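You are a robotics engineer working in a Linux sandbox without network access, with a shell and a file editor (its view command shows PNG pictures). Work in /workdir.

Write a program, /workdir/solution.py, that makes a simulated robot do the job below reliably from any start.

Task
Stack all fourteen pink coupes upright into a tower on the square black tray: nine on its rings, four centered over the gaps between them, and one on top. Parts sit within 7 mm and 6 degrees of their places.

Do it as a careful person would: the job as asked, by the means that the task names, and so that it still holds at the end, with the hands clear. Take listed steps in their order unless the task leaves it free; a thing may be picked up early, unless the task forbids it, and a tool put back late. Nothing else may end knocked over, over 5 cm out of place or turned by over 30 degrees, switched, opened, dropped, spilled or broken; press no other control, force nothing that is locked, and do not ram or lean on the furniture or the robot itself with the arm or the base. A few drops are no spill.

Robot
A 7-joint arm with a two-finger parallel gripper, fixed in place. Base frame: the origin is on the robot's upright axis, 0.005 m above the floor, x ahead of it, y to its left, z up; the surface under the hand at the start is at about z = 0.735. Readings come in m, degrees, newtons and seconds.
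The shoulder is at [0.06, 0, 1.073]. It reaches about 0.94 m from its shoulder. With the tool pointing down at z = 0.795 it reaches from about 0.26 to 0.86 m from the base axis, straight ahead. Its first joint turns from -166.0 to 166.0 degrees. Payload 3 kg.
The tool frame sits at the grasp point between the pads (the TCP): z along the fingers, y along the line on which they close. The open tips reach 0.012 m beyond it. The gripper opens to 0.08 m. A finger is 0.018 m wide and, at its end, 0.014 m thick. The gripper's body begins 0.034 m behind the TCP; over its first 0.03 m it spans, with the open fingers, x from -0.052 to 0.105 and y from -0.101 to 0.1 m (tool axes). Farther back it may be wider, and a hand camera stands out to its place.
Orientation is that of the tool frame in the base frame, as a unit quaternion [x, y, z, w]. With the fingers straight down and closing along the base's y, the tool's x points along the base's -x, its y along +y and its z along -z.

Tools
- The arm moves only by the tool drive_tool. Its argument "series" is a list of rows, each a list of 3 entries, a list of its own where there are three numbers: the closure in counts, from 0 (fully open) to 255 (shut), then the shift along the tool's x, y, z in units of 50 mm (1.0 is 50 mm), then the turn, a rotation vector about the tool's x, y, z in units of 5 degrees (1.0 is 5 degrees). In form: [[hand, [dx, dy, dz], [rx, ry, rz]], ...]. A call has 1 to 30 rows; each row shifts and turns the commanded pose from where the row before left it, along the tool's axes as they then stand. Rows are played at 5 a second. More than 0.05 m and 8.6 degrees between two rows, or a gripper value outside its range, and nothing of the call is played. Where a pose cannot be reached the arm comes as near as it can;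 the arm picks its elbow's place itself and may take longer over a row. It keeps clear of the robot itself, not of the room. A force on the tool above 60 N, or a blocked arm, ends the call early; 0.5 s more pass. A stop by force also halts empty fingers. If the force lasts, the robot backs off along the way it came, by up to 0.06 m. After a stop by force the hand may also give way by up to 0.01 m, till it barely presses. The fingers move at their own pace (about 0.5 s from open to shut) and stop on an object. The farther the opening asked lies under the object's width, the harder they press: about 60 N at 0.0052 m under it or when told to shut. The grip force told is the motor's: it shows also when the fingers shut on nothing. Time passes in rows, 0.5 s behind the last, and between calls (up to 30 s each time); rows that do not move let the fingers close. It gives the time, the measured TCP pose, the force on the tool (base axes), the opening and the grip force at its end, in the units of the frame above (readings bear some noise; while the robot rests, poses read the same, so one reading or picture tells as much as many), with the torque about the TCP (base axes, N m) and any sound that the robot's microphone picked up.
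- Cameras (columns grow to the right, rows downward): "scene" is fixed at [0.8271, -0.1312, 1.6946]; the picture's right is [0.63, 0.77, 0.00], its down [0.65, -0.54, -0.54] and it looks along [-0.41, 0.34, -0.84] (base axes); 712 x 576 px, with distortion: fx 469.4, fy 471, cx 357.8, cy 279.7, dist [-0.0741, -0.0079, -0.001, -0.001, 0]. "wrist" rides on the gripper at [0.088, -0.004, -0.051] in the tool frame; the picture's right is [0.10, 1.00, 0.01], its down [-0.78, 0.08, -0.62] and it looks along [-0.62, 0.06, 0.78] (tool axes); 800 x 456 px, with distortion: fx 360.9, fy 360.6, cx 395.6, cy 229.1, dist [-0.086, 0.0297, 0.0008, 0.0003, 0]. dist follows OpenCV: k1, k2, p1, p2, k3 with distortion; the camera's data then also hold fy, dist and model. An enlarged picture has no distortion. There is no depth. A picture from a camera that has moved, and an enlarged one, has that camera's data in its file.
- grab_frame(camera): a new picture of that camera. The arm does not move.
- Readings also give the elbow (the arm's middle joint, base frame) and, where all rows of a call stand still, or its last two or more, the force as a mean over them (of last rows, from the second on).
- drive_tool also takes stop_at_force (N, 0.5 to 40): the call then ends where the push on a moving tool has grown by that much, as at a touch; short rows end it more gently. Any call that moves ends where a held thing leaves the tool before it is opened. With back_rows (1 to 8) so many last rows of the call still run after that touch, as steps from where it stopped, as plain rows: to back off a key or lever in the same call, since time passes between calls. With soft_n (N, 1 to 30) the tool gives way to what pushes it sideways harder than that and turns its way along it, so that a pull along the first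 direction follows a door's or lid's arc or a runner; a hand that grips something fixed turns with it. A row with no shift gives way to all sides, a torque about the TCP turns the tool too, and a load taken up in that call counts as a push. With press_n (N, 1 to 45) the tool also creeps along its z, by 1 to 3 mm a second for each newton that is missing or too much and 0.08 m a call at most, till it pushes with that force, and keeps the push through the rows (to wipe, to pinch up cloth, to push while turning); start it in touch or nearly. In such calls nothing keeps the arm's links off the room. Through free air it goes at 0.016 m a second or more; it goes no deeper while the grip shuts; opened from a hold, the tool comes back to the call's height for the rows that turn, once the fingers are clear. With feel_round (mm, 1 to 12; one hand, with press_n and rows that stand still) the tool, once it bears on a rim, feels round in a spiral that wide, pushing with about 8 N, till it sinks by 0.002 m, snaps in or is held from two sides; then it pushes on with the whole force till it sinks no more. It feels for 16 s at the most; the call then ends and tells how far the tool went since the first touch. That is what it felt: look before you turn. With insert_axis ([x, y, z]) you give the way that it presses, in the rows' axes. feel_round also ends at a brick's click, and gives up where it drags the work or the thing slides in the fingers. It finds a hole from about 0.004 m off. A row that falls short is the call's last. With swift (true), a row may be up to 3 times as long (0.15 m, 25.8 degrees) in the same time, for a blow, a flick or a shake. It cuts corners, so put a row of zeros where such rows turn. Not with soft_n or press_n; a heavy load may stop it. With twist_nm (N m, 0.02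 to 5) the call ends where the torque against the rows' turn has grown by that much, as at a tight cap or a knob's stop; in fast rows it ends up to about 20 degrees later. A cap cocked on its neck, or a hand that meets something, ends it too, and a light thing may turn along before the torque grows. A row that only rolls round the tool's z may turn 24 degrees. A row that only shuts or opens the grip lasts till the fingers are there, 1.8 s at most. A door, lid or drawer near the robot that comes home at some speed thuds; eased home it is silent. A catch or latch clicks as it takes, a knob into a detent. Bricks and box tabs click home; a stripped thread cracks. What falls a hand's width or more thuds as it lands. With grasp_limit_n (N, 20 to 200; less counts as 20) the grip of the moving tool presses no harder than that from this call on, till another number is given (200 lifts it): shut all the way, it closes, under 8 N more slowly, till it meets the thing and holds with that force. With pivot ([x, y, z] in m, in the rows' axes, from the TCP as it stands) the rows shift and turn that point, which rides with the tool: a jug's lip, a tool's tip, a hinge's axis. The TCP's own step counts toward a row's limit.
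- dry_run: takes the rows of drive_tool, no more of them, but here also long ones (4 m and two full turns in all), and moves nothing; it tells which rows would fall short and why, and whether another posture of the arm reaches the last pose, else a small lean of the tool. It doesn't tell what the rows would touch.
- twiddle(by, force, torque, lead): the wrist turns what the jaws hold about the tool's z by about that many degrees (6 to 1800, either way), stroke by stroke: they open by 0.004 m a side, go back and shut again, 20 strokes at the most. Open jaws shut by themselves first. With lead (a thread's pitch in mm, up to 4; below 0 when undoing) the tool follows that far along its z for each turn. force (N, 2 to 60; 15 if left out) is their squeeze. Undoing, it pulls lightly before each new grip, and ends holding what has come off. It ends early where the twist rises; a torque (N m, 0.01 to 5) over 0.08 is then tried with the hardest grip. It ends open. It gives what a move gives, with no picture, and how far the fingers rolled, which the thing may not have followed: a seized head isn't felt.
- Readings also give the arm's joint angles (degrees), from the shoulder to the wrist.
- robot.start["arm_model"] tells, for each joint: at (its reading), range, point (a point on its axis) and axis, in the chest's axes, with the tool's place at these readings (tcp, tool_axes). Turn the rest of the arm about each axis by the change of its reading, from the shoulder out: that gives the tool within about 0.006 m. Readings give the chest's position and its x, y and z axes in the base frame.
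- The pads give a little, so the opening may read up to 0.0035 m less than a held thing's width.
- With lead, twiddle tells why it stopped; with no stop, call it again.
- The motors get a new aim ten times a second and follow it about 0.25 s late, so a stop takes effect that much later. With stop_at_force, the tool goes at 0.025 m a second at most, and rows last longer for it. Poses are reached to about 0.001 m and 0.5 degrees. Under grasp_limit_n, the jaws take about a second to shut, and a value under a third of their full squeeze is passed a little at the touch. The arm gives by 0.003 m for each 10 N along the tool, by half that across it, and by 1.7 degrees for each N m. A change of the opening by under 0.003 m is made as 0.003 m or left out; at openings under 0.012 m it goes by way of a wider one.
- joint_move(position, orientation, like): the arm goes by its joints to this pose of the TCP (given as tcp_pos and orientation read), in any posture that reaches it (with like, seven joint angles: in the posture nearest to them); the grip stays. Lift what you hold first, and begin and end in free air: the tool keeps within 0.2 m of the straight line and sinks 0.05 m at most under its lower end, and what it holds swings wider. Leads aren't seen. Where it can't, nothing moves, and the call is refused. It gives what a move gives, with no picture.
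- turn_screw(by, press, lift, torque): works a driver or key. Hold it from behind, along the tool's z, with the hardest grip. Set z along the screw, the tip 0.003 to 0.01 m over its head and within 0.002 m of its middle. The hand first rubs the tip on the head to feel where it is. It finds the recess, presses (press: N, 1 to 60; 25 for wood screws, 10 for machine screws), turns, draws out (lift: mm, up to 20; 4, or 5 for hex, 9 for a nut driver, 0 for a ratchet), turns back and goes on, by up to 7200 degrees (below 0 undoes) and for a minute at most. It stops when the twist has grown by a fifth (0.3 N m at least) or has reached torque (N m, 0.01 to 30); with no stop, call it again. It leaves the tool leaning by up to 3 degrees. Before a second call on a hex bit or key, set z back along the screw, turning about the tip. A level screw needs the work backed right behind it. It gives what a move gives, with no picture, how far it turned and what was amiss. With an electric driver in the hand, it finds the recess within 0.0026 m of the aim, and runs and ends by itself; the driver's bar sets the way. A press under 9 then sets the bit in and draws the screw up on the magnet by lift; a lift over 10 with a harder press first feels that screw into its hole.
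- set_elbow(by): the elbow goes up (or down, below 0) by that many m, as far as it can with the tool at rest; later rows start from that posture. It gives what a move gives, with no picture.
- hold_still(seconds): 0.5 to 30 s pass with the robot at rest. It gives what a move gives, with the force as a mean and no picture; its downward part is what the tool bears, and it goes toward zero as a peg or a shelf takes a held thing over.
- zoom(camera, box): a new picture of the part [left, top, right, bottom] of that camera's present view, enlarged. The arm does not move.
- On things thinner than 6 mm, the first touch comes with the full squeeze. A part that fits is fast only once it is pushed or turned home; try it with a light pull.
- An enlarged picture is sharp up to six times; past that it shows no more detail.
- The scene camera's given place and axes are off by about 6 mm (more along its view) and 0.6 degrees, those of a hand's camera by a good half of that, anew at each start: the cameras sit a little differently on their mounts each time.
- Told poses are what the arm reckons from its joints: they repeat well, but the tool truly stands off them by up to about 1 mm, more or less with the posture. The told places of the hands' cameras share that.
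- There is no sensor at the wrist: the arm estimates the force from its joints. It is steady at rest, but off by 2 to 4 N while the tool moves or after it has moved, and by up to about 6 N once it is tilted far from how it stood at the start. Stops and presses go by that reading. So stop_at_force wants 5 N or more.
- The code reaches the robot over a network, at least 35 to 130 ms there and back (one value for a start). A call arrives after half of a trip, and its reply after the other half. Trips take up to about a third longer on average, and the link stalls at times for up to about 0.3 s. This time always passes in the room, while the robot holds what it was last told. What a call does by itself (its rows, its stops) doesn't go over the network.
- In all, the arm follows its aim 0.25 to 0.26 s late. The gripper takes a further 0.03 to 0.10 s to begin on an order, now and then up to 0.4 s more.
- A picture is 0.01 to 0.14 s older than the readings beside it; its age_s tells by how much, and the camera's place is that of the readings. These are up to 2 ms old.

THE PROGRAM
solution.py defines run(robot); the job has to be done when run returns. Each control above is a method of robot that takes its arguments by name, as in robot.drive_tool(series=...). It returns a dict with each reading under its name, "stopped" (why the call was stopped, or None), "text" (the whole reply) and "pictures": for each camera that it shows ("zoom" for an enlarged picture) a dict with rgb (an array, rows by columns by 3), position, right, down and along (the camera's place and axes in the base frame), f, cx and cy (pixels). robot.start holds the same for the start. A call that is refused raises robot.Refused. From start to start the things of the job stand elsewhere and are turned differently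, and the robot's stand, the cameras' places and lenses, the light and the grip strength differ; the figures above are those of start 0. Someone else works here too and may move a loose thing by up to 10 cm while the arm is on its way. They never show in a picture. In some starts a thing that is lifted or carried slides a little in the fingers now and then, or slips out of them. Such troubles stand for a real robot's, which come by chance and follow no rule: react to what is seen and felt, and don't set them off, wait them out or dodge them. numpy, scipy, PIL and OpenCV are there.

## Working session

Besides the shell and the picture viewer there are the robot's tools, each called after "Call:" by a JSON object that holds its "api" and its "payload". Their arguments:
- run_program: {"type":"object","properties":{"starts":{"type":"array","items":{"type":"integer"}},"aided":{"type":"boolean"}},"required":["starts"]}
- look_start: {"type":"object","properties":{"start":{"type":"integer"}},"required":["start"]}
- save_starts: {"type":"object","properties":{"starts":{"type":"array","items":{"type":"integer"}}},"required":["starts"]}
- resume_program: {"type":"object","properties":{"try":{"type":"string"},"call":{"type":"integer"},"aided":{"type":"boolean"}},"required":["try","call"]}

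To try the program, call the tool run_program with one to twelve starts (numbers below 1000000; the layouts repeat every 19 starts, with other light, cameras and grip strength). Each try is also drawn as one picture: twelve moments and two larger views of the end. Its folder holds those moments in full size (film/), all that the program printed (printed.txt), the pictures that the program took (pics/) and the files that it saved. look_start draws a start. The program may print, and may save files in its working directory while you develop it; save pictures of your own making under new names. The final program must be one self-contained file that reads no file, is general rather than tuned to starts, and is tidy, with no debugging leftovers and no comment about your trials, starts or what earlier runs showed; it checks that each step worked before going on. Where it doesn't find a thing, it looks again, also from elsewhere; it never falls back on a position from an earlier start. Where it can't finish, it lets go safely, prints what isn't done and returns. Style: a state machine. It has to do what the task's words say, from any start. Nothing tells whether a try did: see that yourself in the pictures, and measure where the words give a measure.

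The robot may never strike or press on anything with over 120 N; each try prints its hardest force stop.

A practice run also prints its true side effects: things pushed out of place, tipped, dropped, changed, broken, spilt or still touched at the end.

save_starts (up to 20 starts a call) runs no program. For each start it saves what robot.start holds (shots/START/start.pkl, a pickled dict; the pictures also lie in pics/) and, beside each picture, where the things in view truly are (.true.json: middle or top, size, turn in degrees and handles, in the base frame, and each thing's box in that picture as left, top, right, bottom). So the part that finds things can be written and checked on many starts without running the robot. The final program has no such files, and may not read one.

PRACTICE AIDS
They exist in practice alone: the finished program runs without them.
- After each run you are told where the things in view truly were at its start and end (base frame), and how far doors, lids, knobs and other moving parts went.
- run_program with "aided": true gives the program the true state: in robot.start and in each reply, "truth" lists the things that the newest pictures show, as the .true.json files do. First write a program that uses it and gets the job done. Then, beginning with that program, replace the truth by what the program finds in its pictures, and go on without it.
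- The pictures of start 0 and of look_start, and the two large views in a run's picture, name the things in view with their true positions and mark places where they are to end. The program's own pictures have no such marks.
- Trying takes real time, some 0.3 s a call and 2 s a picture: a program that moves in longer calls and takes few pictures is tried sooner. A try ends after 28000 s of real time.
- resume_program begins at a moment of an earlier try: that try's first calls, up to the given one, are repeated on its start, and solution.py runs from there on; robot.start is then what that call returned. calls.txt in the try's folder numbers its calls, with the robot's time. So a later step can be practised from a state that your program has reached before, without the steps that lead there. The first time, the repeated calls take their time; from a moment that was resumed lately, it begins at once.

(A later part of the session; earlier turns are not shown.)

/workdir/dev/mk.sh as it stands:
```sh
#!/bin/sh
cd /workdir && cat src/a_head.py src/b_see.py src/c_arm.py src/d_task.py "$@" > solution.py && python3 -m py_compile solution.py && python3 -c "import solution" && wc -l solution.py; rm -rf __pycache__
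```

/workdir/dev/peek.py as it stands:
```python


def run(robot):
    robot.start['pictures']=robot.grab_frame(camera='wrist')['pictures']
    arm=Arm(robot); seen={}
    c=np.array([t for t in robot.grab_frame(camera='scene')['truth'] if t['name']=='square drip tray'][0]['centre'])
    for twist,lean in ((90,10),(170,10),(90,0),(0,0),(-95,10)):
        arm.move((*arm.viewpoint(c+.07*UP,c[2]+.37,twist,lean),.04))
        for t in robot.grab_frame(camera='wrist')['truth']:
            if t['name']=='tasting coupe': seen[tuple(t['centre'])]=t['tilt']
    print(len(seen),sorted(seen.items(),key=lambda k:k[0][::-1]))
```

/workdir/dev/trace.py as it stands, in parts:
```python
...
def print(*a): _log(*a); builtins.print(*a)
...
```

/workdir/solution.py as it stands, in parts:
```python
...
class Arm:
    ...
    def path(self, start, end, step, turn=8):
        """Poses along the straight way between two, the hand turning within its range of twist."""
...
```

Call:
{"api": "run_program", "payload": {"starts": [2012,3115,4218,5321,6424,7527,8630,9733,10836,11939,13042,14145]}}

```text
start 2012: the program ran to its end; ended at 538 s after 323 calls; force stops 0; side effects: none; picture: runs/031_start2012/film.png
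truly, at the start (base frame, m): square drip tray middle [0.394, 0.352, 0.753], turned -41.0 degrees; tasting coupe middle [0.095, 0.69, 0.79], turned 157.0 degrees; tasting coupe middle [0.069, 0.602, 0.79], turned 165.0 degrees; tasting coupe middle [0.144, 0.617, 0.79], turned -137.0 degrees; tasting coupe middle [0.13, 0.542, 0.79], turned 70.0 degrees; tasting coupe middle [0.217, 0.571, 0.79], turned -139.0 degrees; tasting coupe middle [0.192, 0.492, 0.79], turned -149.0 degrees; tasting coupe middle [0.283, 0.504, 0.79], turned 74.0 degrees; tasting coupe middle [0.527, 0.23, 0.79], turned -142.0 degrees; tasting coupe middle [0.524, 0.151, 0.79], turned 118.0 degrees; tasting coupe middle [0.6, 0.163, 0.79], turned -111.0 degrees; tasting coupe middle [0.572, 0.087, 0.79], turned 152.0 degrees; tasting coupe middle [0.662, 0.115, 0.79], turned -175.0 degrees; tasting coupe middle [0.653, 0.02, 0.79], turned -124.0 degrees; tasting coupe middle [0.714, 0.063, 0.79], turned 138.0 degrees; pink p letter middle [0.435, 0.595, 0.781], turned -99.0 degrees
truly, at the end (base frame, m): square drip tray middle [0.394, 0.352, 0.753], turned -41.0 degrees; tasting coupe middle [0.394, 0.353, 0.943], turned 152.0 degrees; tasting coupe middle [0.391, 0.396, 0.866], turned 165.0 degrees; tasting coupe middle [0.401, 0.264, 0.789], turned 178.0 degrees; tasting coupe middle [0.306, 0.344, 0.789], turned 140.0 degrees; tasting coupe middle [0.352, 0.304, 0.789], turned -135.0 degrees; tasting coupe middle [0.346, 0.392, 0.789], turned -168.0 degrees; tasting coupe middle [0.435, 0.399, 0.789], turned 73.0 degrees; tasting coupe middle [0.395, 0.352, 0.789], turned -142.0 degrees; tasting coupe middle [0.441, 0.311, 0.789], turned 113.0 degrees; tasting coupe middle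 [0.387, 0.44, 0.789], turned -37.0 degrees; tasting coupe middle [0.482, 0.358, 0.789], turned 112.0 degrees; tasting coupe middle [0.35, 0.348, 0.866], turned 150.0 degrees; tasting coupe middle [0.437, 0.356, 0.866], turned -169.0 degrees; tasting coupe middle [0.397, 0.306, 0.866], turned -172.0 degrees
The tower stands.

start 3115: the program ran to its end; ended at 609 s after 380 calls; force stops 0; side effects: none; picture: runs/031_start3115/film.png
truly, at the start (base frame, m): square drip tray middle [0.471, 0.378, 0.747], turned -44.0 degrees; tasting coupe middle [0.135, 0.723, 0.781], turned -129.0 degrees; tasting coupe middle [0.125, 0.652, 0.781], turned 157.0 degrees; tasting coupe middle [0.196, 0.678, 0.781], turned -5.0 degrees; tasting coupe middle [0.188, 0.586, 0.781], turned 129.0 degrees; tasting coupe middle [0.253, 0.611, 0.781], turned 62.0 degrees; tasting coupe middle [0.234, 0.525, 0.781], turned -100.0 degrees; tasting coupe middle [0.308, 0.529, 0.781], turned -100.0 degrees; tasting coupe middle [0.649, 0.291, 0.781], turned -26.0 degrees; tasting coupe middle [0.656, 0.195, 0.781], turned 75.0 degrees; tasting coupe middle [0.729, 0.264, 0.781], turned -127.0 degrees; tasting coupe middle [0.721, 0.152, 0.781], turned -93.0 degrees; tasting coupe middle [0.797, 0.185, 0.781], turned -42.0 degrees; tasting coupe middle [0.791, 0.113, 0.781], turned -2.0 degrees; tasting coupe middle [0.852, 0.141, 0.781], turned -124.0 degrees; serving tray middle [0.21, 0.603, 0.747], turned -46.0 degrees
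truly, at the end (base frame, m): square drip tray middle [0.471, 0.378, 0.747], turned -44.0 degrees; tasting coupe middle [0.473, 0.419, 0.849], turned -109.0 degrees; tasting coupe middle [0.473, 0.298, 0.779], turned 117.0 degrees; tasting coupe middle [0.511, 0.379, 0.849], turned -55.0 degrees; tasting coupe middle [0.552, 0.379, 0.779], turned 89.0 degrees; tasting coupe middle [0.432, 0.337, 0.779], turned 60.0 degrees; tasting coupe middle [0.512, 0.338, 0.779], turned -75.0 degrees; tasting coupe middle [0.511, 0.418, 0.779], turned -99.0 degrees; tasting coupe middle [0.472, 0.378, 0.779], turned -27.0 degrees; tasting coupe middle [0.432, 0.418, 0.779], turned 44.0 degrees; tasting coupe middle [0.432, 0.378, 0.849], turned -127.0 degrees; tasting coupe middle [0.47, 0.457, 0.779], turned -44.0 degrees; tasting coupe middle [0.472, 0.336, 0.849], turned 48.0 degrees; tasting coupe middle [0.392, 0.377, 0.779], turned 48.0 degrees; tasting coupe middle [0.472, 0.378, 0.918], turned -128.0 degrees
In state GRASP the move was stopped; looking again.
The tower stands.

start 4218: the program ran to its end; ended at 580 s after 340 calls; force stops 0; side effects: none; picture: runs/031_start4218/film.png
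truly, at the start (base frame, m): square drip tray middle [0.433, 0.402, 0.74], turned -46.0 degrees; tasting coupe middle [0.073, 0.762, 0.775], turned 119.0 degrees; tasting coupe middle [0.072, 0.653, 0.775], turned -164.0 degrees; tasting coupe middle [0.166, 0.671, 0.775], turned 57.0 degrees; tasting coupe middle [0.148, 0.576, 0.775], turned 163.0 degrees; tasting coupe middle [0.21, 0.601, 0.775], turned -144.0 degrees; tasting coupe middle [0.19, 0.511, 0.775], turned 113.0 degrees; tasting coupe middle [0.274, 0.568, 0.775], turned 148.0 degrees; tasting coupe middle [0.579, 0.257, 0.775], turned 49.0 degrees; tasting coupe middle [0.548, 0.17, 0.775], turned 93.0 degrees; tasting coupe middle [0.63, 0.213, 0.775], turned 73.0 degrees; tasting coupe middle [0.613, 0.121, 0.775], turned 26.0 degrees; tasting coupe middle [0.717, 0.147, 0.775], turned -32.0 degrees; tasting coupe middle [0.697, 0.047, 0.775], turned 38.0 degrees; tasting coupe middle [0.807, 0.072, 0.775], turned -156.0 degrees; gold z letter middle [0.459, 0.623, 0.772], turned -48.0 degrees
truly, at the end (base frame, m): square drip tray middle [0.433, 0.402, 0.74], turned -46.0 degrees; tasting coupe middle [0.433, 0.402, 0.914], turned 120.0 degrees; tasting coupe middle [0.473, 0.4, 0.844], turned -119.0 degrees; tasting coupe middle [0.433, 0.322, 0.774], turned 7.0 degrees; tasting coupe middle [0.353, 0.403, 0.774], turned -157.0 degrees; tasting coupe middle [0.434, 0.482, 0.774], turned -104.0 degrees; tasting coupe middle [0.392, 0.362, 0.774], turned 98.0 degrees; tasting coupe middle [0.474, 0.442, 0.774], turned 147.0 degrees; tasting coupe middle [0.433, 0.402, 0.774], turned 89.0 degrees; tasting coupe middle [0.473, 0.361, 0.774], turned 163.0 degrees; tasting coupe middle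 [0.393, 0.443, 0.774], turned 19.0 degrees; tasting coupe middle [0.515, 0.401, 0.774], turned -24.0 degrees; tasting coupe middle [0.433, 0.443, 0.844], turned -32.0 degrees; tasting coupe middle [0.393, 0.404, 0.844], turned 38.0 degrees; tasting coupe middle [0.431, 0.362, 0.844], turned 155.0 degrees
In state APPROACH things are not as expected; looking again.
The tower stands.

start 5321: the program ran to its end; ended at 566 s after 322 calls; force stops 0; side effects: none; picture: runs/031_start5321/film.png
truly, at the start (base frame, m): square drip tray middle [0.455, 0.335, 0.745], turned -30.0 degrees; tasting coupe middle [0.096, 0.652, 0.783], turned 139.0 degrees; tasting coupe middle [0.102, 0.578, 0.783], turned 30.0 degrees; tasting coupe middle [0.172, 0.614, 0.783], turned -146.0 degrees; tasting coupe middle [0.175, 0.513, 0.783], turned -172.0 degrees; tasting coupe middle [0.24, 0.571, 0.783], turned -129.0 degrees; tasting coupe middle [0.242, 0.478, 0.783], turned 23.0 degrees; tasting coupe middle [0.345, 0.512, 0.783], turned -4.0 degrees; tasting coupe middle [0.645, 0.195, 0.783], turned 136.0 degrees; tasting coupe middle [0.627, 0.109, 0.783], turned -136.0 degrees; tasting coupe middle [0.707, 0.133, 0.783], turned -30.0 degrees; tasting coupe middle [0.717, 0.03, 0.783], turned 23.0 degrees; tasting coupe middle [0.787, 0.066, 0.783], turned 176.0 degrees; tasting coupe middle [0.78, -0.012, 0.783], turned 72.0 degrees; tasting coupe middle [0.848, 0.023, 0.783], turned 120.0 degrees; serving tray middle [0.203, 0.551, 0.745], turned -30.0 degrees
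truly, at the end (base frame, m): square drip tray middle [0.455, 0.335, 0.745], turned -30.0 degrees; tasting coupe middle [0.467, 0.291, 0.86], turned -155.0 degrees; tasting coupe middle [0.443, 0.378, 0.86], turned 25.0 degrees; tasting coupe middle [0.37, 0.313, 0.782], turned -80.0 degrees; tasting coupe middle [0.432, 0.423, 0.782], turned 163.0 degrees; tasting coupe middle [0.542, 0.359, 0.782], turned -49.0 degrees; tasting coupe middle [0.401, 0.367, 0.782], turned 8.0 degrees; tasting coupe middle [0.457, 0.336, 0.782], turned -9.0 degrees; tasting coupe middle [0.488, 0.391, 0.782], turned 136.0 degrees; tasting coupe middle [0.511, 0.304, 0.782], turned -166.0 degrees; tasting coupe middle [0.423, 0.281, 0.782], turned -31.0 degrees; tasting coupe middle [0.478, 0.249, 0.782], turned 18.0 degrees; tasting coupe middle [0.412, 0.323, 0.86], turned -159.0 degrees; tasting coupe middle [0.498, 0.346, 0.86], turned 47.0 degrees; tasting coupe middle [0.457, 0.336, 0.938], turned 119.0 degrees
The tower stands.

start 6424: the program ran to its end; ended at 550 s after 320 calls; force stops 0; side effects: none; picture: runs/031_start6424/film.png
truly, at the start (base frame, m): square drip tray middle [0.48, 0.322, 0.749], turned -66.0 degrees; tasting coupe middle [0.173, 0.723, 0.785], turned 38.0 degrees; tasting coupe middle [0.124, 0.655, 0.785], turned -127.0 degrees; tasting coupe middle [0.194, 0.636, 0.785], turned 172.0 degrees; tasting coupe middle [0.155, 0.576, 0.785], turned 59.0 degrees; tasting coupe middle [0.228, 0.558, 0.785], turned -48.0 degrees; tasting coupe middle [0.196, 0.46, 0.785], turned -39.0 degrees; tasting coupe middle [0.267, 0.487, 0.785], turned 88.0 degrees; tasting coupe middle [0.612, 0.198, 0.785], turned -174.0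 degrees; tasting coupe middle [0.572, 0.105, 0.785], turned -139.0 degrees; tasting coupe middle [0.638, 0.131, 0.785], turned -53.0 degrees; tasting coupe middle [0.608, 0.026, 0.785], turned 11.0 degrees; tasting coupe middle [0.706, 0.036, 0.785], turned 144.0 degrees; tasting coupe middle [0.648, -0.055, 0.785], turned -168.0 degrees; tasting coupe middle [0.723, -0.05, 0.785], turned 43.0 degrees; gold z letter middle [0.448, 0.541, 0.779], turned -51.0 degrees
truly, at the end (base frame, m): square drip tray middle [0.48, 0.322, 0.749], turned -66.0 degrees; tasting coupe middle [0.481, 0.322, 0.934], turned 37.0 degrees; tasting coupe middle [0.464, 0.282, 0.859], turned 173.0 degrees; tasting coupe middle [0.519, 0.305, 0.859], turned -148.0 degrees; tasting coupe middle [0.497, 0.362, 0.859], turned 54.0 degrees; tasting coupe middle [0.4, 0.351, 0.785], turned 18.0 degrees; tasting coupe middle [0.425, 0.296, 0.785], turned -40.0 degrees; tasting coupe middle [0.506, 0.265, 0.785], turned 103.0 degrees; tasting coupe middle [0.536, 0.347, 0.785], turned -119.0 degrees; tasting coupe middle [0.48, 0.321, 0.785], turned -139.0 degrees; tasting coupe middle [0.455, 0.378, 0.785], turned -17.0 degrees; tasting coupe middle [0.512, 0.402, 0.785], turned -48.0 degrees; tasting coupe middle [0.56, 0.291, 0.785], turned 174.0 degrees; tasting coupe middle [0.449, 0.242, 0.785], turned 132.0 degrees; tasting coupe middle [0.44, 0.336, 0.859], turned 43.0 degrees
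The tower stands.

start 7527: the program ran to its end; ended at 558 s after 322 calls; force stops 0; side effects: none; picture: runs/031_start7527/film.png
truly, at the start (base frame, m): square drip tray middle [0.33, 0.365, 0.742], turned -50.0 degrees; tasting coupe middle [0.046, 0.748, 0.78], turned 107.0 degrees; tasting coupe middle [-0.02, 0.669, 0.78], turned -99.0 degrees; tasting coupe middle [0.101, 0.679, 0.78], turned -7.0 degrees; tasting coupe middle [0.045, 0.609, 0.78], turned 109.0 degrees; tasting coupe middle [0.147, 0.6, 0.78], turned -23.0 degrees; tasting coupe middle [0.116, 0.504, 0.78], turned 163.0 degrees; tasting coupe middle [0.199, 0.545, 0.78], turned 67.0 degrees; tasting coupe middle [0.518, 0.245, 0.78], turned 173.0 degrees; tasting coupe middle [0.461, 0.173, 0.78], turned -79.0 degrees; tasting coupe middle [0.572, 0.158, 0.78], turned -14.0 degrees; tasting coupe middle [0.514, 0.093, 0.78], turned 115.0 degrees; tasting coupe middle [0.603, 0.08, 0.78], turned -77.0 degrees; tasting coupe middle [0.575, 0.013, 0.78], turned -128.0 degrees; tasting coupe middle [0.677, 0.029, 0.78], turned -138.0 degrees; pink tube middle [0.556, 0.396, 0.773], turned -79.0 degrees
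truly, at the end (base frame, m): square drip tray middle [0.33, 0.365, 0.742], turned -50.0 degrees; tasting coupe middle [0.331, 0.366, 0.937], turned 122.0 degrees; tasting coupe middle [0.376, 0.361, 0.858], turned -65.0 degrees; tasting coupe middle [0.327, 0.32, 0.858], turned -57.0 degrees; tasting coupe middle [0.241, 0.372, 0.779], turned 149.0 degrees; tasting coupe middle [0.282, 0.324, 0.779], turned -23.0 degrees; tasting coupe middle [0.372, 0.316, 0.779], turned -162.0 degrees; tasting coupe middle [0.289, 0.413, 0.779], turned 77.0 degrees; tasting coupe middle [0.331, 0.365, 0.779], turned 173.0 degrees; tasting coupe middle [0.379, 0.407, 0.779], turned -79.0 degrees; tasting coupe middle [0.337, 0.455, 0.779], turned 16.0 degrees; tasting coupe middle [0.421, 0.358, 0.779], turned 55.0 degrees; tasting coupe middle [0.324, 0.274, 0.779], turned -49.0 degrees; tasting coupe middle [0.335, 0.41, 0.858], turned -128.0 degrees; tasting coupe middle [0.286, 0.369, 0.858], turned -139.0 degrees
The tower stands.

start 8630: the program ran to its end; ended at 557 s after 323 calls; force stops 0; side effects: none; picture: runs/031_start8630/film.png
truly, at the start (base frame, m): square drip tray middle [0.362, 0.423, 0.737], turned -65.0 degrees; tasting coupe middle [0.075, 0.798, 0.772], turned 48.0 degrees; tasting coupe middle [0.05, 0.731, 0.772], turned 23.0 degrees; tasting coupe middle [0.128, 0.724, 0.772], turned -102.0 degrees; tasting coupe middle [0.099, 0.639, 0.772], turned 160.0 degrees; tasting coupe middle [0.191, 0.673, 0.772], turned 71.0 degrees; tasting coupe middle [0.176, 0.57, 0.772], turned 78.0 degrees; tasting coupe middle [0.245, 0.574, 0.772], turned 166.0 degrees; tasting coupe middle [0.502, 0.284, 0.772], turned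 89.0 degrees; tasting coupe middle [0.474, 0.21, 0.772], turned -162.0 degrees; tasting coupe middle [0.549, 0.232, 0.772], turned 21.0 degrees; tasting coupe middle [0.533, 0.155, 0.772], turned -48.0 degrees; tasting coupe middle [0.616, 0.14, 0.772], turned -8.0 degrees; tasting coupe middle [0.594, 0.069, 0.772], turned 13.0 degrees; tasting coupe middle [0.696, 0.066, 0.772], turned -133.0 degrees; teal l letter middle [0.358, 0.635, 0.767], turned -20.0 degrees
truly, at the end (base frame, m): square drip tray middle [0.362, 0.423, 0.737], turned -65.0 degrees; tasting coupe middle [0.362, 0.423, 0.911], turned 58.0 degrees; tasting coupe middle [0.323, 0.435, 0.841], turned 23.0 degrees; tasting coupe middle [0.375, 0.46, 0.841], turned -102.0 degrees; tasting coupe middle [0.286, 0.449, 0.77], turned 175.0 degrees; tasting coupe middle [0.439, 0.398, 0.77], turned -21.0 degrees; tasting coupe middle [0.338, 0.475, 0.77], turned 113.0 degrees; tasting coupe middle [0.362, 0.423, 0.77], turned 166.0 degrees; tasting coupe middle [0.386, 0.371, 0.77], turned -156.0 degrees; tasting coupe middle [0.31, 0.398, 0.77], turned 16.0 degrees; tasting coupe middle [0.389, 0.499, 0.77], turned -33.0 degrees; tasting coupe middle [0.335, 0.347, 0.77], turned 7.0 degrees; tasting coupe middle [0.4, 0.407, 0.841], turned 36.0 degrees; tasting coupe middle [0.347, 0.386, 0.841], turned 152.0 degrees
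The tower stands.

start 9733: the program ran to its end; ended at 525 s after 319 calls; force stops 0; side effects: none; picture: runs/031_start9733/film.png
truly, at the start (base frame, m): square drip tray middle [0.392, 0.353, 0.753], turned -43.0 degrees; tasting coupe middle [0.11, 0.68, 0.79], turned 68.0 degrees; tasting coupe middle [0.091, 0.603, 0.79], turned -107.0 degrees; tasting coupe middle [0.188, 0.644, 0.79], turned -139.0 degrees; tasting coupe middle [0.149, 0.558, 0.79], turned 10.0 degrees; tasting coupe middle [0.224, 0.574, 0.79], turned -53.0 degrees; tasting coupe middle [0.227, 0.48, 0.79], turned 108.0 degrees; tasting coupe middle [0.315, 0.519, 0.79], turned 150.0 degrees; tasting coupe middle [0.558, 0.236, 0.79], turned -25.0 degrees; tasting coupe middle [0.545, 0.164, 0.79], turned 176.0 degrees; tasting coupe middle [0.619, 0.183, 0.79], turned -76.0 degrees; tasting coupe middle [0.599, 0.104, 0.79], turned -139.0 degrees; tasting coupe middle [0.699, 0.134, 0.79], turned 129.0 degrees; tasting coupe middle [0.663, 0.07, 0.79], turned -14.0 degrees; tasting coupe middle [0.761, 0.091, 0.79], turned 59.0 degrees; serving tray middle [0.177, 0.578, 0.753], turned -45.0 degrees
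truly, at the end (base frame, m): square drip tray middle [0.392, 0.353, 0.753], turned -43.0 degrees; tasting coupe middle [0.348, 0.352, 0.866], turned 72.0 degrees; tasting coupe middle [0.395, 0.263, 0.789], turned -152.0 degrees; tasting coupe middle [0.393, 0.354, 0.944], turned -134.0 degrees; tasting coupe middle [0.303, 0.349, 0.789], turned 90.0 degrees; tasting coupe middle [0.389, 0.442, 0.789], turned -113.0 degrees; tasting coupe middle [0.434, 0.398, 0.789], turned 108.0 degrees; tasting coupe middle [0.391, 0.353, 0.789], turned 151.0 degrees; tasting coupe middle [0.346, 0.397, 0.789], turned -110.0 degrees; tasting coupe middle [0.437, 0.31, 0.789], turned 161.0 degrees; tasting coupe middle [0.348, 0.306, 0.789], turned -76.0 degrees; tasting coupe middle [0.481, 0.357, 0.789], turned -160.0 degrees; tasting coupe middle [0.435, 0.354, 0.866], turned 108.0 degrees; tasting coupe middle [0.39, 0.397, 0.866], turned -14.0 degrees; tasting coupe middle [0.393, 0.307, 0.866], turned 105.0 degrees
The tower stands.

start 10836: the program ran to its end; ended at 707 s after 428 calls; force stops 0; side effects: none; picture: runs/031_start10836/film.png
truly, at the start (base frame, m): square drip tray middle [0.466, 0.355, 0.753], turned -48.0 degrees; tasting coupe middle [0.167, 0.709, 0.79], turned -51.0 degrees; tasting coupe middle [0.165, 0.634, 0.79], turned -40.0 degrees; tasting coupe middle [0.238, 0.633, 0.79], turned -126.0 degrees; tasting coupe middle [0.222, 0.551, 0.79], turned 125.0 degrees; tasting coupe middle [0.288, 0.581, 0.79], turned -68.0 degrees; tasting coupe middle [0.281, 0.472, 0.79], turned -59.0 degrees; tasting coupe middle [0.362, 0.489, 0.79], turned -60.0 degrees; tasting coupe middle [0.671, 0.236, 0.79], turned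 -74.0 degrees; tasting coupe middle [0.622, 0.174, 0.79], turned 88.0 degrees; tasting coupe middle [0.727, 0.171, 0.79], turned -77.0 degrees; tasting coupe middle [0.669, 0.116, 0.79], turned -56.0 degrees; tasting coupe middle [0.755, 0.1, 0.79], turned -4.0 degrees; tasting coupe middle [0.742, 0.029, 0.79], turned -136.0 degrees; tasting coupe middle [0.817, 0.038, 0.79], turned 48.0 degrees; serving tray middle [0.253, 0.585, 0.753], turned -51.0 degrees
truly, at the end (base frame, m): square drip tray middle [0.466, 0.355, 0.753], turned -48.0 degrees; tasting coupe middle [0.464, 0.309, 0.866], turned -7.0 degrees; tasting coupe middle [0.51, 0.353, 0.866], turned -90.0 degrees; tasting coupe middle [0.462, 0.265, 0.789], turned -78.0 degrees; tasting coupe middle [0.471, 0.442, 0.789], turned 170.0 degrees; tasting coupe middle [0.378, 0.358, 0.789], turned -22.0 degrees; tasting coupe middle [0.512, 0.396, 0.789], turned -59.0 degrees; tasting coupe middle [0.467, 0.354, 0.789], turned -60.0 degrees; tasting coupe middle [0.425, 0.4, 0.789], turned -144.0 degrees; tasting coupe middle [0.508, 0.309, 0.789], turned 3.0 degrees; tasting coupe middle [0.554, 0.351, 0.789], turned -137.0 degrees; tasting coupe middle [0.419, 0.313, 0.789], turned -56.0 degrees; tasting coupe middle [0.469, 0.399, 0.866], turned -4.0 degrees; tasting coupe middle [0.423, 0.357, 0.866], turned -136.0 degrees; tasting coupe middle [0.467, 0.355, 0.943], turned 48.0 degrees
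In state CARRY the coupe has left the fingers; looking again.
Coupes tipped over: 1; not found: 0.
Coupes tipped over: 1; not found: 0.
The tower stands.

start 11939: the program ran to its end; ended at 568 s after 323 calls; force stops 0; side effects: none; picture: runs/031_start11939/film.png
truly, at the start (base frame, m): square drip tray middle [0.413, 0.348, 0.741], turned -41.0 degrees; tasting coupe middle [0.147, 0.698, 0.778], turned 19.0 degrees; tasting coupe middle [0.097, 0.608, 0.778], turned 118.0 degrees; tasting coupe middle [0.166, 0.624, 0.778], turned 64.0 degrees; tasting coupe middle [0.153, 0.547, 0.778], turned -41.0 degrees; tasting coupe middle [0.237, 0.556, 0.778], turned -147.0 degrees; tasting coupe middle [0.199, 0.491, 0.778], turned 45.0 degrees; tasting coupe middle [0.278, 0.489, 0.778], turned 128.0 degrees; tasting coupe middle [0.558, 0.193, 0.778], turned -51.0 degrees; tasting coupe middle [0.515, 0.13, 0.778], turned 76.0 degrees; tasting coupe middle [0.608, 0.136, 0.778], turned 110.0 degrees; tasting coupe middle [0.585, 0.064, 0.778], turned -43.0 degrees; tasting coupe middle [0.669, 0.061, 0.778], turned 66.0 degrees; tasting coupe middle [0.664, -0.025, 0.778], turned -95.0 degrees; tasting coupe middle [0.735, -0.01, 0.778], turned 88.0 degrees; serving tray middle [0.179, 0.577, 0.741], turned -51.0 degrees
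truly, at the end (base frame, m): square drip tray middle [0.413, 0.348, 0.741], turned -41.0 degrees; tasting coupe middle [0.413, 0.348, 0.927], turned 14.0 degrees; tasting coupe middle [0.456, 0.351, 0.852], turned 73.0 degrees; tasting coupe middle [0.419, 0.261, 0.777], turned 104.0 degrees; tasting coupe middle [0.327, 0.341, 0.777], turned -16.0 degrees; tasting coupe middle [0.459, 0.308, 0.777], turned 167.0 degrees; tasting coupe middle [0.408, 0.434, 0.777], turned 60.0 degrees; tasting coupe middle [0.453, 0.394, 0.777], turned 174.0 degrees; tasting coupe middle [0.366, 0.388, 0.777], turned -131.0 degrees; tasting coupe middle [0.414, 0.347, 0.777], turned 76.0 degrees; tasting coupe middle [0.372, 0.302, 0.777], turned 110.0 degrees; tasting coupe middle [0.499, 0.353, 0.777], turned -82.0 degrees; tasting coupe middle [0.411, 0.392, 0.852], turned 66.0 degrees; tasting coupe middle [0.37, 0.345, 0.852], turned -95.0 degrees; tasting coupe middle [0.416, 0.304, 0.852], turned 139.0 degrees
The tower stands.

start 13042: the program ran to its end; ended at 596 s after 358 calls; force stops 0; side effects: none; picture: runs/031_start13042/film.png
truly, at the start (base frame, m): square drip tray middle [0.494, 0.508, 0.748], turned -38.0 degrees; tasting coupe middle [0.164, 0.782, 0.782], turned 51.0 degrees; tasting coupe middle [0.149, 0.685, 0.782], turned -110.0 degrees; tasting coupe middle [0.247, 0.742, 0.782], turned -124.0 degrees; tasting coupe middle [0.247, 0.621, 0.782], turned 113.0 degrees; tasting coupe middle [0.31, 0.657, 0.782], turned -2.0 degrees; tasting coupe middle [0.311, 0.571, 0.782], turned -114.0 degrees; tasting coupe middle [0.39, 0.627, 0.782], turned 38.0 degrees; tasting coupe middle [0.621, 0.396, 0.782], turned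 130.0 degrees; tasting coupe middle [0.617, 0.305, 0.782], turned -49.0 degrees; tasting coupe middle [0.687, 0.329, 0.782], turned -42.0 degrees; tasting coupe middle [0.679, 0.246, 0.782], turned -67.0 degrees; tasting coupe middle [0.764, 0.262, 0.782], turned -32.0 degrees; tasting coupe middle [0.729, 0.199, 0.782], turned 89.0 degrees; tasting coupe middle [0.829, 0.207, 0.782], turned -144.0 degrees; serving tray middle [0.704, 0.282, 0.748], turned -49.0 degrees
truly, at the end (base frame, m): square drip tray middle [0.494, 0.508, 0.748], turned -38.0 degrees; tasting coupe middle [0.499, 0.467, 0.852], turned 96.0 degrees; tasting coupe middle [0.49, 0.549, 0.852], turned -111.0 degrees; tasting coupe middle [0.454, 0.504, 0.852], turned -119.0 degrees; tasting coupe middle [0.574, 0.517, 0.781], turned 158.0 degrees; tasting coupe middle [0.54, 0.473, 0.781], turned 49.0 degrees; tasting coupe middle [0.448, 0.544, 0.781], turned -139.0 degrees; tasting coupe middle [0.494, 0.509, 0.781], turned 38.0 degrees; tasting coupe middle [0.529, 0.553, 0.781], turned 129.0 degrees; tasting coupe middle [0.457, 0.462, 0.781], turned -50.0 degrees; tasting coupe middle [0.486, 0.589, 0.781], turned 3.0 degrees; tasting coupe middle [0.413, 0.499, 0.781], turned -57.0 degrees; tasting coupe middle [0.502, 0.427, 0.781], turned -76.0 degrees; tasting coupe middle [0.534, 0.513, 0.852], turned 39.0 degrees; tasting coupe middle [0.495, 0.509, 0.923], turned -139.0 degrees
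In state APPROACH things are not as expected; looking again.
The tower stands.

start 14145: the program ran to its end; ended at 642 s after 367 calls; force stops 0; side effects: none; picture: runs/031_start14145/film.png
truly, at the start (base frame, m): square drip tray middle [0.522, 0.433, 0.739], turned -57.0 degrees; tasting coupe middle [0.251, 0.813, 0.776], turned 141.0 degrees; tasting coupe middle [0.203, 0.756, 0.776], turned 41.0 degrees; tasting coupe middle [0.285, 0.749, 0.776], turned 145.0 degrees; tasting coupe middle [0.262, 0.681, 0.776], turned 123.0 degrees; tasting coupe middle [0.357, 0.678, 0.776], turned 77.0 degrees; tasting coupe middle [0.324, 0.612, 0.776], turned -93.0 degrees; tasting coupe middle [0.413, 0.611, 0.776], turned -137.0 degrees; tasting coupe middle [0.642, 0.256, 0.776], turned 174.0 degrees; tasting coupe middle [0.633, 0.181, 0.776], turned -14.0 degrees; tasting coupe middle [0.708, 0.213, 0.776], turned 180.0 degrees; tasting coupe middle [0.7, 0.125, 0.776], turned -22.0 degrees; tasting coupe middle [0.787, 0.138, 0.776], turned 54.0 degrees; tasting coupe middle [0.751, 0.07, 0.776], turned 113.0 degrees; tasting coupe middle [0.828, 0.075, 0.776], turned 104.0 degrees; serving tray middle [0.712, 0.15, 0.739], turned -42.0 degrees
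truly, at the end (base frame, m): square drip tray middle [0.573, 0.426, 0.739], turned -57.0 degrees; tasting coupe middle [0.573, 0.428, 0.928], turned 102.0 degrees; tasting coupe middle [0.53, 0.436, 0.851], turned 42.0 degrees; tasting coupe middle [0.563, 0.383, 0.851], turned 177.0 degrees; tasting coupe middle [0.581, 0.469, 0.851], turned 123.0 degrees; tasting coupe middle [0.59, 0.512, 0.775], turned 117.0 degrees; tasting coupe middle [0.52, 0.392, 0.775], turned -94.0 degrees; tasting coupe middle [0.572, 0.426, 0.775], turned -137.0 degrees; tasting coupe middle [0.624, 0.46, 0.775], turned 119.0 degrees; tasting coupe middle [0.539, 0.478, 0.775], turned 31.0 degrees; tasting coupe middle [0.607, 0.375, 0.775], turned -136.0 degrees; tasting coupe middle [0.658, 0.408, 0.775], turned 48.0 degrees; tasting coupe middle [0.487, 0.445, 0.775], turned 64.0 degrees; tasting coupe middle [0.554, 0.34, 0.775], turned 63.0 degrees; tasting coupe middle [0.615, 0.416, 0.851], turned 149.0 degrees
In state CARRY the coupe has left the fingers; looking again.
The tower stands.
```

```bash
cd /workdir; cp solution.py dev/solution_031.py; cp -r src dev/src_031; cat > dev/meas.py <<'E'
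import numpy as np, glob, re
# true end positions in mm, as told by run 031: tray x y yaw, then the coupes
R={2012:"394 352 -41;394 353 943;391 396 866;401 264 789;306 344 789;352 304 789;346 392 789;435 399 789;395 352 789;441 311 789;387 440 789;482 358 789;350 348 866;437 356 866;397 306 866",
3115:"471 378 -44;473 419 849;473 298 779;511 379 849;552 379 779;432 337 779;512 338 779;511 418 779;472 378 779;432 418 779;432 378 849;470 457 779;472 336 849;392 377 779;472 378 918",
4218:"433 402 -46;433 402 914;473 400 844;433 322 774;353 403 774;434 482 774;392 362 774;474 442 774;433 402 774;473 361 774;393 443 774;515 401 774;433 443 844;393 404 844;431 362 844",
5321:"455 335 -30;467 291 860;443 378 860;370 313 782;432 423 782;542 359 782;401 367 782;457 336 782;488 391 782;511 304 782;423 281 782;478 249 782;412 323 860;498 346 860;457 336 938",
6424:"480 322 -66;481 322 934;464 282 859;519 305 859;497 362 859;400 351 785;425 296 785;506 265 785;536 347 785;480 321 785;455 378 785;512 402 785;560 291 785;449 242 785;440 336 859",
7527:"330 365 -50;331 366 937;376 361 858;327 320 858;241 372 779;282 324 779;372 316 779;289 413 779;331 365 779;379 407 779;337 455 779;421 358 779;324 274 779;335 410 858;286 369 858",
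8630:"362 423 -65;362 423 911;323 435 841;375 460 841;286 449 770;439 398 770;338 475 770;362 423 770;386 371 770;310 398 770;389 499 770;335 347 770;400 407 841;347 386 841",
9733:"392 353 -43;348 352 866;395 263 789;393 354 944;303 349 789;389 442 789;434 398 789;391 353 789;346 397 789;437 310 789;348 306 789;481 357 789;435 354 866;390 397 866;393 307 866",
10836:"466 355 -48;464 309 866;510 353 866;462 265 789;471 442 789;378 358 789;512 396 789;467 354 789;425 400 789;508 309 789;554 351 789;419 313 789;469 399 866;423 357 866;467 355 943",
11939:"413 348 -41;413 348 927;456 351 852;419 261 777;327 341 777;459 308 777;408 434 777;453 394 777;366 388 777;414 347 777;372 302 777;499 353 777;411 392 852;370 345 852;416 304 852",
13042:"494 508 -38;499 467 852;490 549 852;454 504 852;574 517 781;540 473 781;448 544 781;494 509 781;529 553 781;457 462 781;486 589 781;413 499 781;502 427 781;534 513 852;495 509 923",
14145:"573 426 -57;573 428 928;530 436 851;563 383 851;581 469 851;590 512 775;520 392 775;572 426 775;624 460 775;539 478 775;607 375 775;658 408 775;487 445 775;554 340 775;615 416 851"}
P=[(i,j,0) for i in(-1,0,1) for j in(-1,0,1)]+[(i,j,1) for i in(-.5,.5) for j in(-.5,.5)]+[(0,0,2)]
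for s,t in R.items():
    a=np.array([x.split() for x in t.split(';')],float); (x,y,w),c=a[0],a[1:]; w=np.radians(w)
    H=np.ptp(c[:,2])/2; p=H/1.296/.949
    I=np.array([[x+p*(i*np.cos(w)-j*np.sin(w)),y+p*(i*np.sin(w)+j*np.cos(w)),c[:,2].min()+k*H] for i,j,k in P])
    d=np.linalg.norm(I[:,None]-c,axis=2); print(s,'places filled',(d.min(1)<7).sum(),'worst mm %.1f'%d.min(0).max())
E
python dev/meas.py; python - <<'E'
import glob,cv2,numpy as np,os
def pics(s): return sorted(glob.glob(f'/workdir/runs/031_start{s}/pics/*.png'),key=lambda f:int(os.path.basename(f).split('_')[0]))
print([os.path.basename(f) for f in pics(14145)[:8]],sorted(os.listdir('/workdir/runs/031_start14145/film'))[:4])
L=[l.split() for l in open('/workdir/runs/031_start3115/calls.txt')]
print(''.join({'drive_tool':'d','grab_frame':'P','dry_run':'','joint_move':'j'}[l[3]] for l in L))
E
dev/mk.sh dev/peek.py
```

```text
2012 places filled 14 worst mm 1.9
3115 places filled 14 worst mm 2.9
4218 places filled 14 worst mm 1.6
5321 places filled 14 worst mm 2.2
6424 places filled 14 worst mm 2.1
7527 places filled 14 worst mm 2.0
8630 places filled 13 worst mm 2.8
9733 places filled 14 worst mm 1.7
10836 places filled 14 worst mm 1.8
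11939 places filled 14 worst mm 1.4
13042 places filled 14 worst mm 1.9
14145 places filled 14 worst mm 2.0
['000_scene.png', '000_wrist.png', '002_scene.png', '004_wrist.png', '007_wrist.png', '009_wrist.png', '012_wrist.png', '014_wrist.png'] ['00_0s.png', '01_27s.png', '02_50s.png', '03_93s.png']
dPdPdPdPdPdPdPddddPddjPdPdPdPdPdPdjPdPdPdPdPdddPddPdddddPdPdPdddPddPdddddPdPdPdddPddPdddddPdPdPdddPddPdddddPdPdPdddPddPdddddPdPdPdddPddPdddddPdPdPdddPddPdddddPdPdPdddPddPdddddPdPdPdddPddPdddddPddjPdPdPdPdPdPdjPdPdPdddPddPdPddPdddddPdPdPdddPddPdddddPdPdPdddPddPdddddPdPdPdddddPdPdPdPdPdPdPdPdPdddPddPdddddPddPdPdPdPdPdPdPdPdPdddPdddddPddPdPdPdPdPdPdPdPdPdddPdddddPddPdPdPdPdPdPdPdd
1476 solution.py
```

Call:
{"api": "resume_program", "payload": {"try": "031_start8630", "call": 323, "aided": true}}

```text
start 8630: the program ran to its end; ended at 576 s after 12 calls; force stops 0; side effects: none; picture: runs/032_start8630/film.png
truly, at the start (base frame, m): square drip tray middle [0.362, 0.423, 0.737], turned -65.0 degrees; tasting coupe middle [0.075, 0.798, 0.772], turned 48.0 degrees; tasting coupe middle [0.05, 0.731, 0.772], turned 23.0 degrees; tasting coupe middle [0.128, 0.724, 0.772], turned -102.0 degrees; tasting coupe middle [0.099, 0.639, 0.772], turned 160.0 degrees; tasting coupe middle [0.191, 0.673, 0.772], turned 71.0 degrees; tasting coupe middle [0.176, 0.57, 0.772], turned 78.0 degrees; tasting coupe middle [0.245, 0.574, 0.772], turned 166.0 degrees; tasting coupe middle [0.502, 0.284, 0.772], turned 89.0 degrees; tasting coupe middle [0.474, 0.21, 0.772], turned -162.0 degrees; tasting coupe middle [0.549, 0.232, 0.772], turned 21.0 degrees; tasting coupe middle [0.533, 0.155, 0.772], turned -48.0 degrees; tasting coupe middle [0.616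, 0.14, 0.772], turned -8.0 degrees; tasting coupe middle [0.594, 0.069, 0.772], turned 13.0 degrees; tasting coupe middle [0.696, 0.066, 0.772], turned -133.0 degrees; teal l letter middle [0.358, 0.635, 0.767], turned -20.0 degrees
truly, at the end (base frame, m): square drip tray middle [0.362, 0.423, 0.737], turned -65.0 degrees; tasting coupe middle [0.362, 0.423, 0.911], turned 58.0 degrees; tasting coupe middle [0.323, 0.435, 0.841], turned 23.0 degrees; tasting coupe middle [0.375, 0.46, 0.841], turned -102.0 degrees; tasting coupe middle [0.286, 0.449, 0.77], turned 175.0 degrees; tasting coupe middle [0.439, 0.398, 0.77], turned -21.0 degrees; tasting coupe middle [0.338, 0.475, 0.77], turned 113.0 degrees; tasting coupe middle [0.362, 0.423, 0.77], turned 166.0 degrees; tasting coupe middle [0.414, 0.447, 0.77], turned 65.0 degrees; tasting coupe middle [0.386, 0.371, 0.77], turned -156.0 degrees; tasting coupe middle [0.31, 0.398, 0.77], turned 16.0 degrees; tasting coupe middle [0.389, 0.499, 0.77], turned -33.0 degrees; tasting coupe middle [0.335, 0.347, 0.77], turned 7.0 degrees; tasting coupe middle [0.4, 0.407, 0.841], turned 36.0 degrees; tasting coupe middle [0.347, 0.386, 0.841], turned 152.0 degrees; teal l letter middle [0.358, 0.635, 0.767], turned -20.0 degrees
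14 [((0.335, 0.347, 0.77), 0), ((0.386, 0.371, 0.77), 0), ((0.31, 0.398, 0.77), 0), ((0.439, 0.398, 0.77), 0), ((0.362, 0.423, 0.77), 0), ((0.414, 0.447, 0.77), 0), ((0.286, 0.449, 0.77), 0), ((0.338, 0.475, 0.77), 0), ((0.389, 0.499, 0.77), 0), ((0.347, 0.386, 0.841), 0), ((0.4, 0.407, 0.841), 0), ((0.323, 0.435, 0.841), 0), ((0.375, 0.46, 0.841), 0), ((0.362, 0.423, 0.911), 0)]
```

```bash
cd /workdir; dev/mk.sh; cmp solution.py runs/031_start2012/solution.py && echo "solution.py is the tested one"
```

```text
1465 solution.py
solution.py is the tested one
```

```bash
cd /workdir; python - <<'E'
import glob,cv2,numpy as np,os,re
def pics(s): return {os.path.basename(f)[:-4]:f for f in sorted(glob.glob(f'/workdir/runs/031_start{s}/pics/*.png'),key=lambda f:int(os.path.basename(f).split('_')[0]))}
L=[l.split() for l in open('/workdir/runs/031_start3115/calls.txt')]; L=[l for l in L if l[3]!='dry_run']
s=''.join({'drive_tool':'d','grab_frame':'P','joint_move':'j'}[l[3]] for l in L)
k=s.index('PdPdPdddddPdPdPdPdP')+4; print([(l[0],l[1],l[3][:2]) for l in L[k-2:k+7]])
def lab(f,t):
    im=cv2.resize(cv2.imread(f),(400,270),interpolation=cv2.INTER_AREA); cv2.putText(im,t,(4,18),0,.55,(0,255,0),2); return im
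A=pics(14145); B=pics(3115)
r1=[lab(f,'14145 '+os.path.basename(f)) for f in sorted(glob.glob('/workdir/runs/031_start14145/film/*'))[:2]]+[lab(A[n],'14145 '+n) for n in list(A)[3:7]]
r1+=[lab(B['%03d_wrist'%int(L[j][0])],'3115 #'+L[j][0]) for j in (k,k+6)]
r1+=[lab(sorted(glob.glob(d+'/film/*'))[-1],d.split('start')[-1]+' end') for d in sorted(glob.glob('/workdir/runs/031_*'))]
cv2.imwrite('dev/m.png',np.vstack([np.hstack(r1[i:i+4]) for i in range(0,20,4)]))
E
```

```text
[('268', '455.7', 'gr'), ('269', '458.8', 'dr'), ('270', '458.8', 'gr'), ('271', '460.8', 'dr'), ('272', '462.3', 'dr'), ('273', '463.2', 'dr'), ('274', '466.4', 'dr'), ('275', '468.3', 'dr'), ('276', '468.3', 'gr')]Traceback (most recent call last):
  File "<stdin>", line 10, in <module>
KeyError: '276_wrist'
```

View /workdir/dev/m.png

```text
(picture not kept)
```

```bash
cd /workdir; python - <<'E'
import glob,cv2,numpy as np,os,re
def pics(s): return sorted(glob.glob(f'/workdir/runs/031_start{s}/pics/*.png'),key=lambda f:int(os.path.basename(f).split('_')[0]))[2:]
G=[int(l.split()[0]) for l in open('/workdir/runs/031_start3115/calls.txt') if 'grab' in l]
def lab(f,t):
    im=cv2.resize(cv2.imread(f),(400,270),interpolation=cv2.INTER_AREA); cv2.putText(im,t,(4,18),0,.55,(0,255,0),2); return im
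A=pics(14145); B=dict(zip(G,pics(3115)))
r1=[lab(f,'14145 '+os.path.basename(f)) for f in sorted(glob.glob('/workdir/runs/031_start14145/film/*'))[:2]+A[1:5]]
r1+=[lab(B[n],f'3115 #{n}') for n in (270,276)]
r1+=[lab(sorted(glob.glob(d+'/film/*'))[-1],d.split('start')[-1]+' end') for d in sorted(glob.glob('/workdir/runs/031_*'))]
cv2.imwrite('dev/m2.png',np.vstack([np.hstack(r1[i:i+4]) for i in range(0,20,4)]))
E
head -24 runs/031_start14145/calls.txt | tr '\n' ';'; ls runs/031_start14145/pics | grep scene.png
```

```text
1 1.0 s drive_tool;2 1.2 s grab_frame;3 5.9 s drive_tool;4 6.1 s grab_frame;5 9.7 s drive_tool;6 9.8 s grab_frame;7 13.8 s drive_tool;8 14.0 s grab_frame;9 18.6 s drive_tool;10 18.8 s grab_frame;11 22.3 s drive_tool;12 22.5 s grab_frame;13 27.2 s drive_tool;14 27.4 s grab_frame;15 31.2 s drive_tool;16 36.3 s drive_tool;17 37.7 s drive_tool;18 39.1 s drive_tool;19 39.3 s grab_frame;20 42.3 s drive_tool;21 42.5 s grab_frame;22 46.3 s drive_tool;23 46.5 s grab_frame;24 50.2 s drive_tool;000_scene.png
002_scene.png
026_scene.png
```

View /workdir/dev/m2.png

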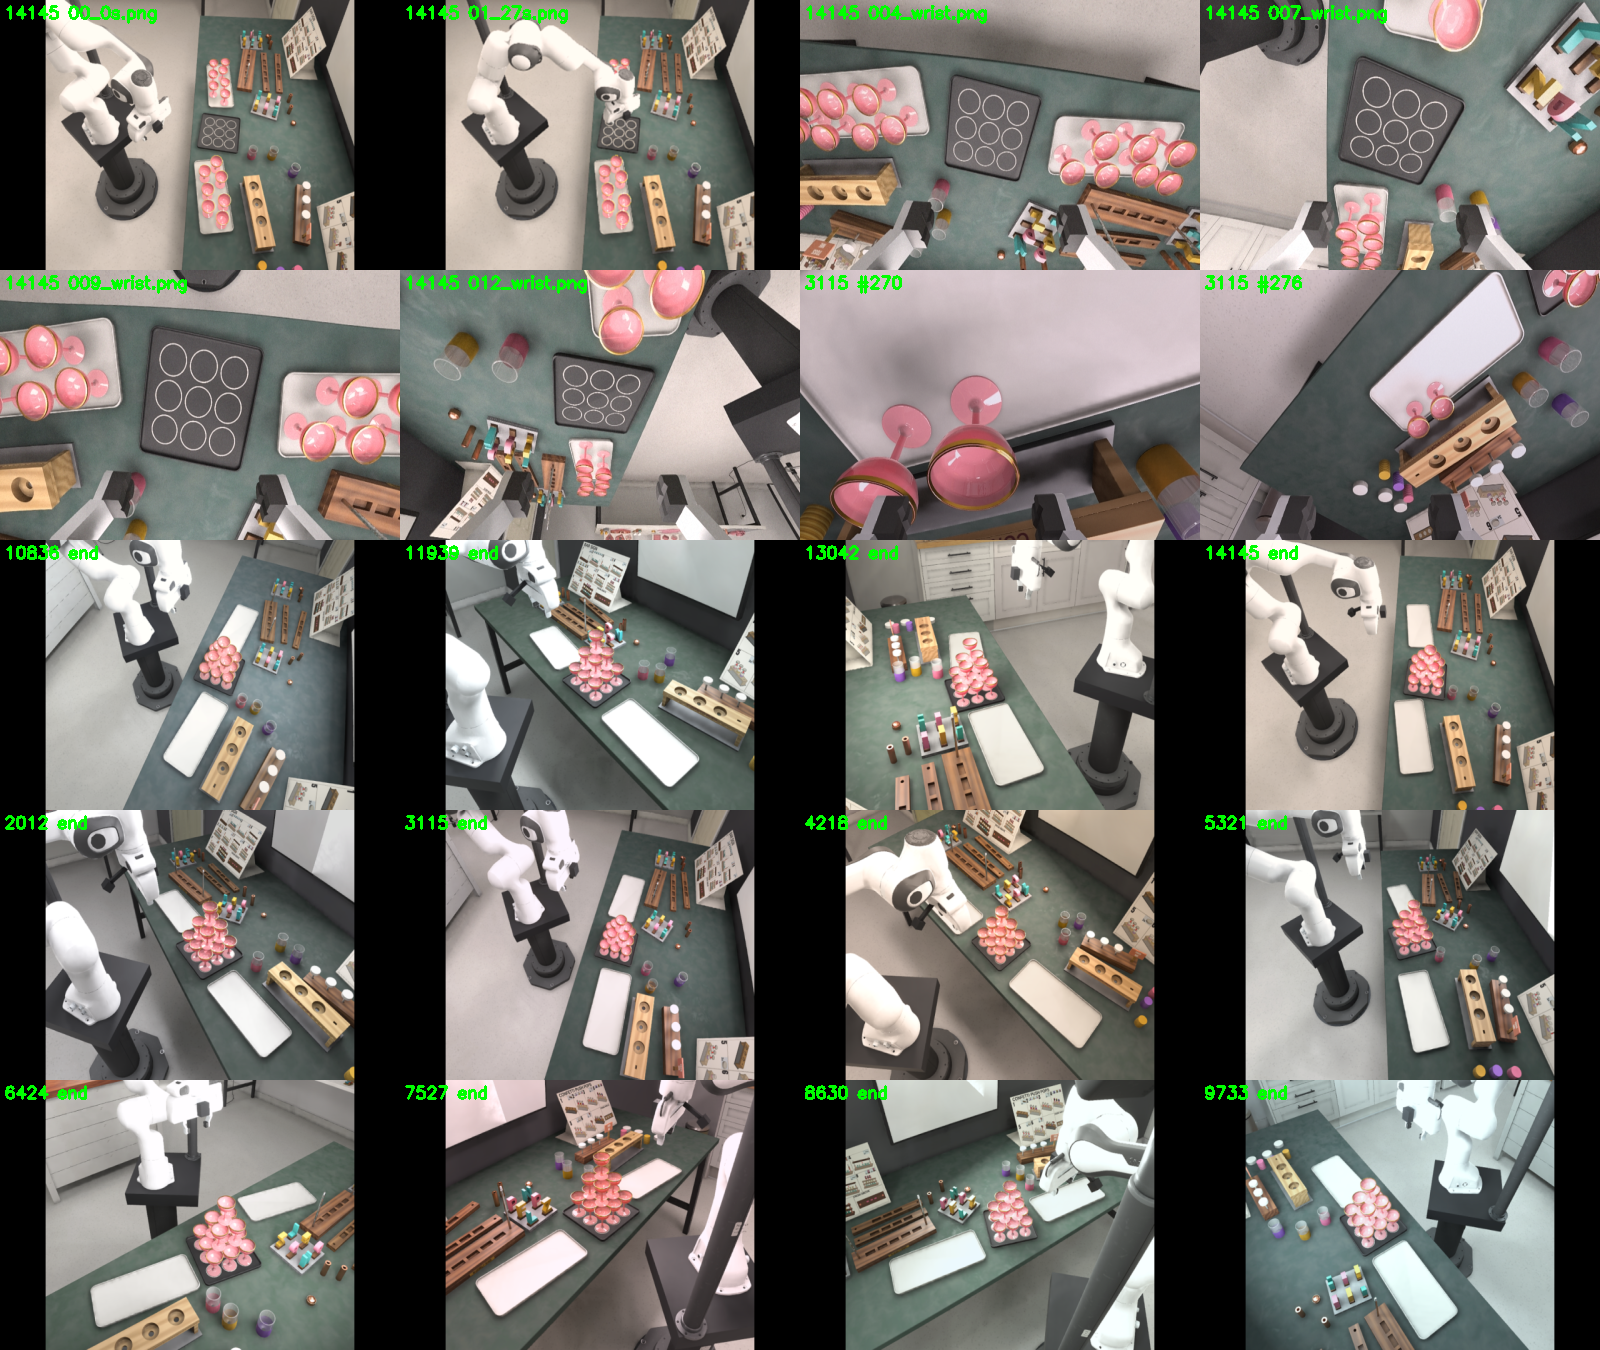

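```bash
cd /workdir; python - <<'E'
import glob,cv2,numpy as np,os
A=sorted(glob.glob('/workdir/runs/031_start14145/pics/*.png'),key=lambda f:int(os.path.basename(f).split('_')[0]))[2:]
G=[l.split()[1] for l in open('/workdir/runs/031_start14145/calls.txt') if 'grab' in l]; print(len(A),len(G))
def lab(f,t):
    im=cv2.resize(cv2.imread(f),(400,260),interpolation=cv2.INTER_AREA); cv2.putText(im,t,(4,18),0,.55,(0,255,0),2); return im
r=[lab(A[i],G[i]+' s '+os.path.basename(A[i])) for i in (0,5,6,7,8,9,10,11)]
cv2.imwrite('dev/m3.png',np.vstack([np.hstack(r[:4]),np.hstack(r[4:])]))
E
cmp solution.py runs/031_start14145/solution.py && echo same; grep -c -E "truth|pickle|open\(" solution.py
```

```text
124 124
same
0
```

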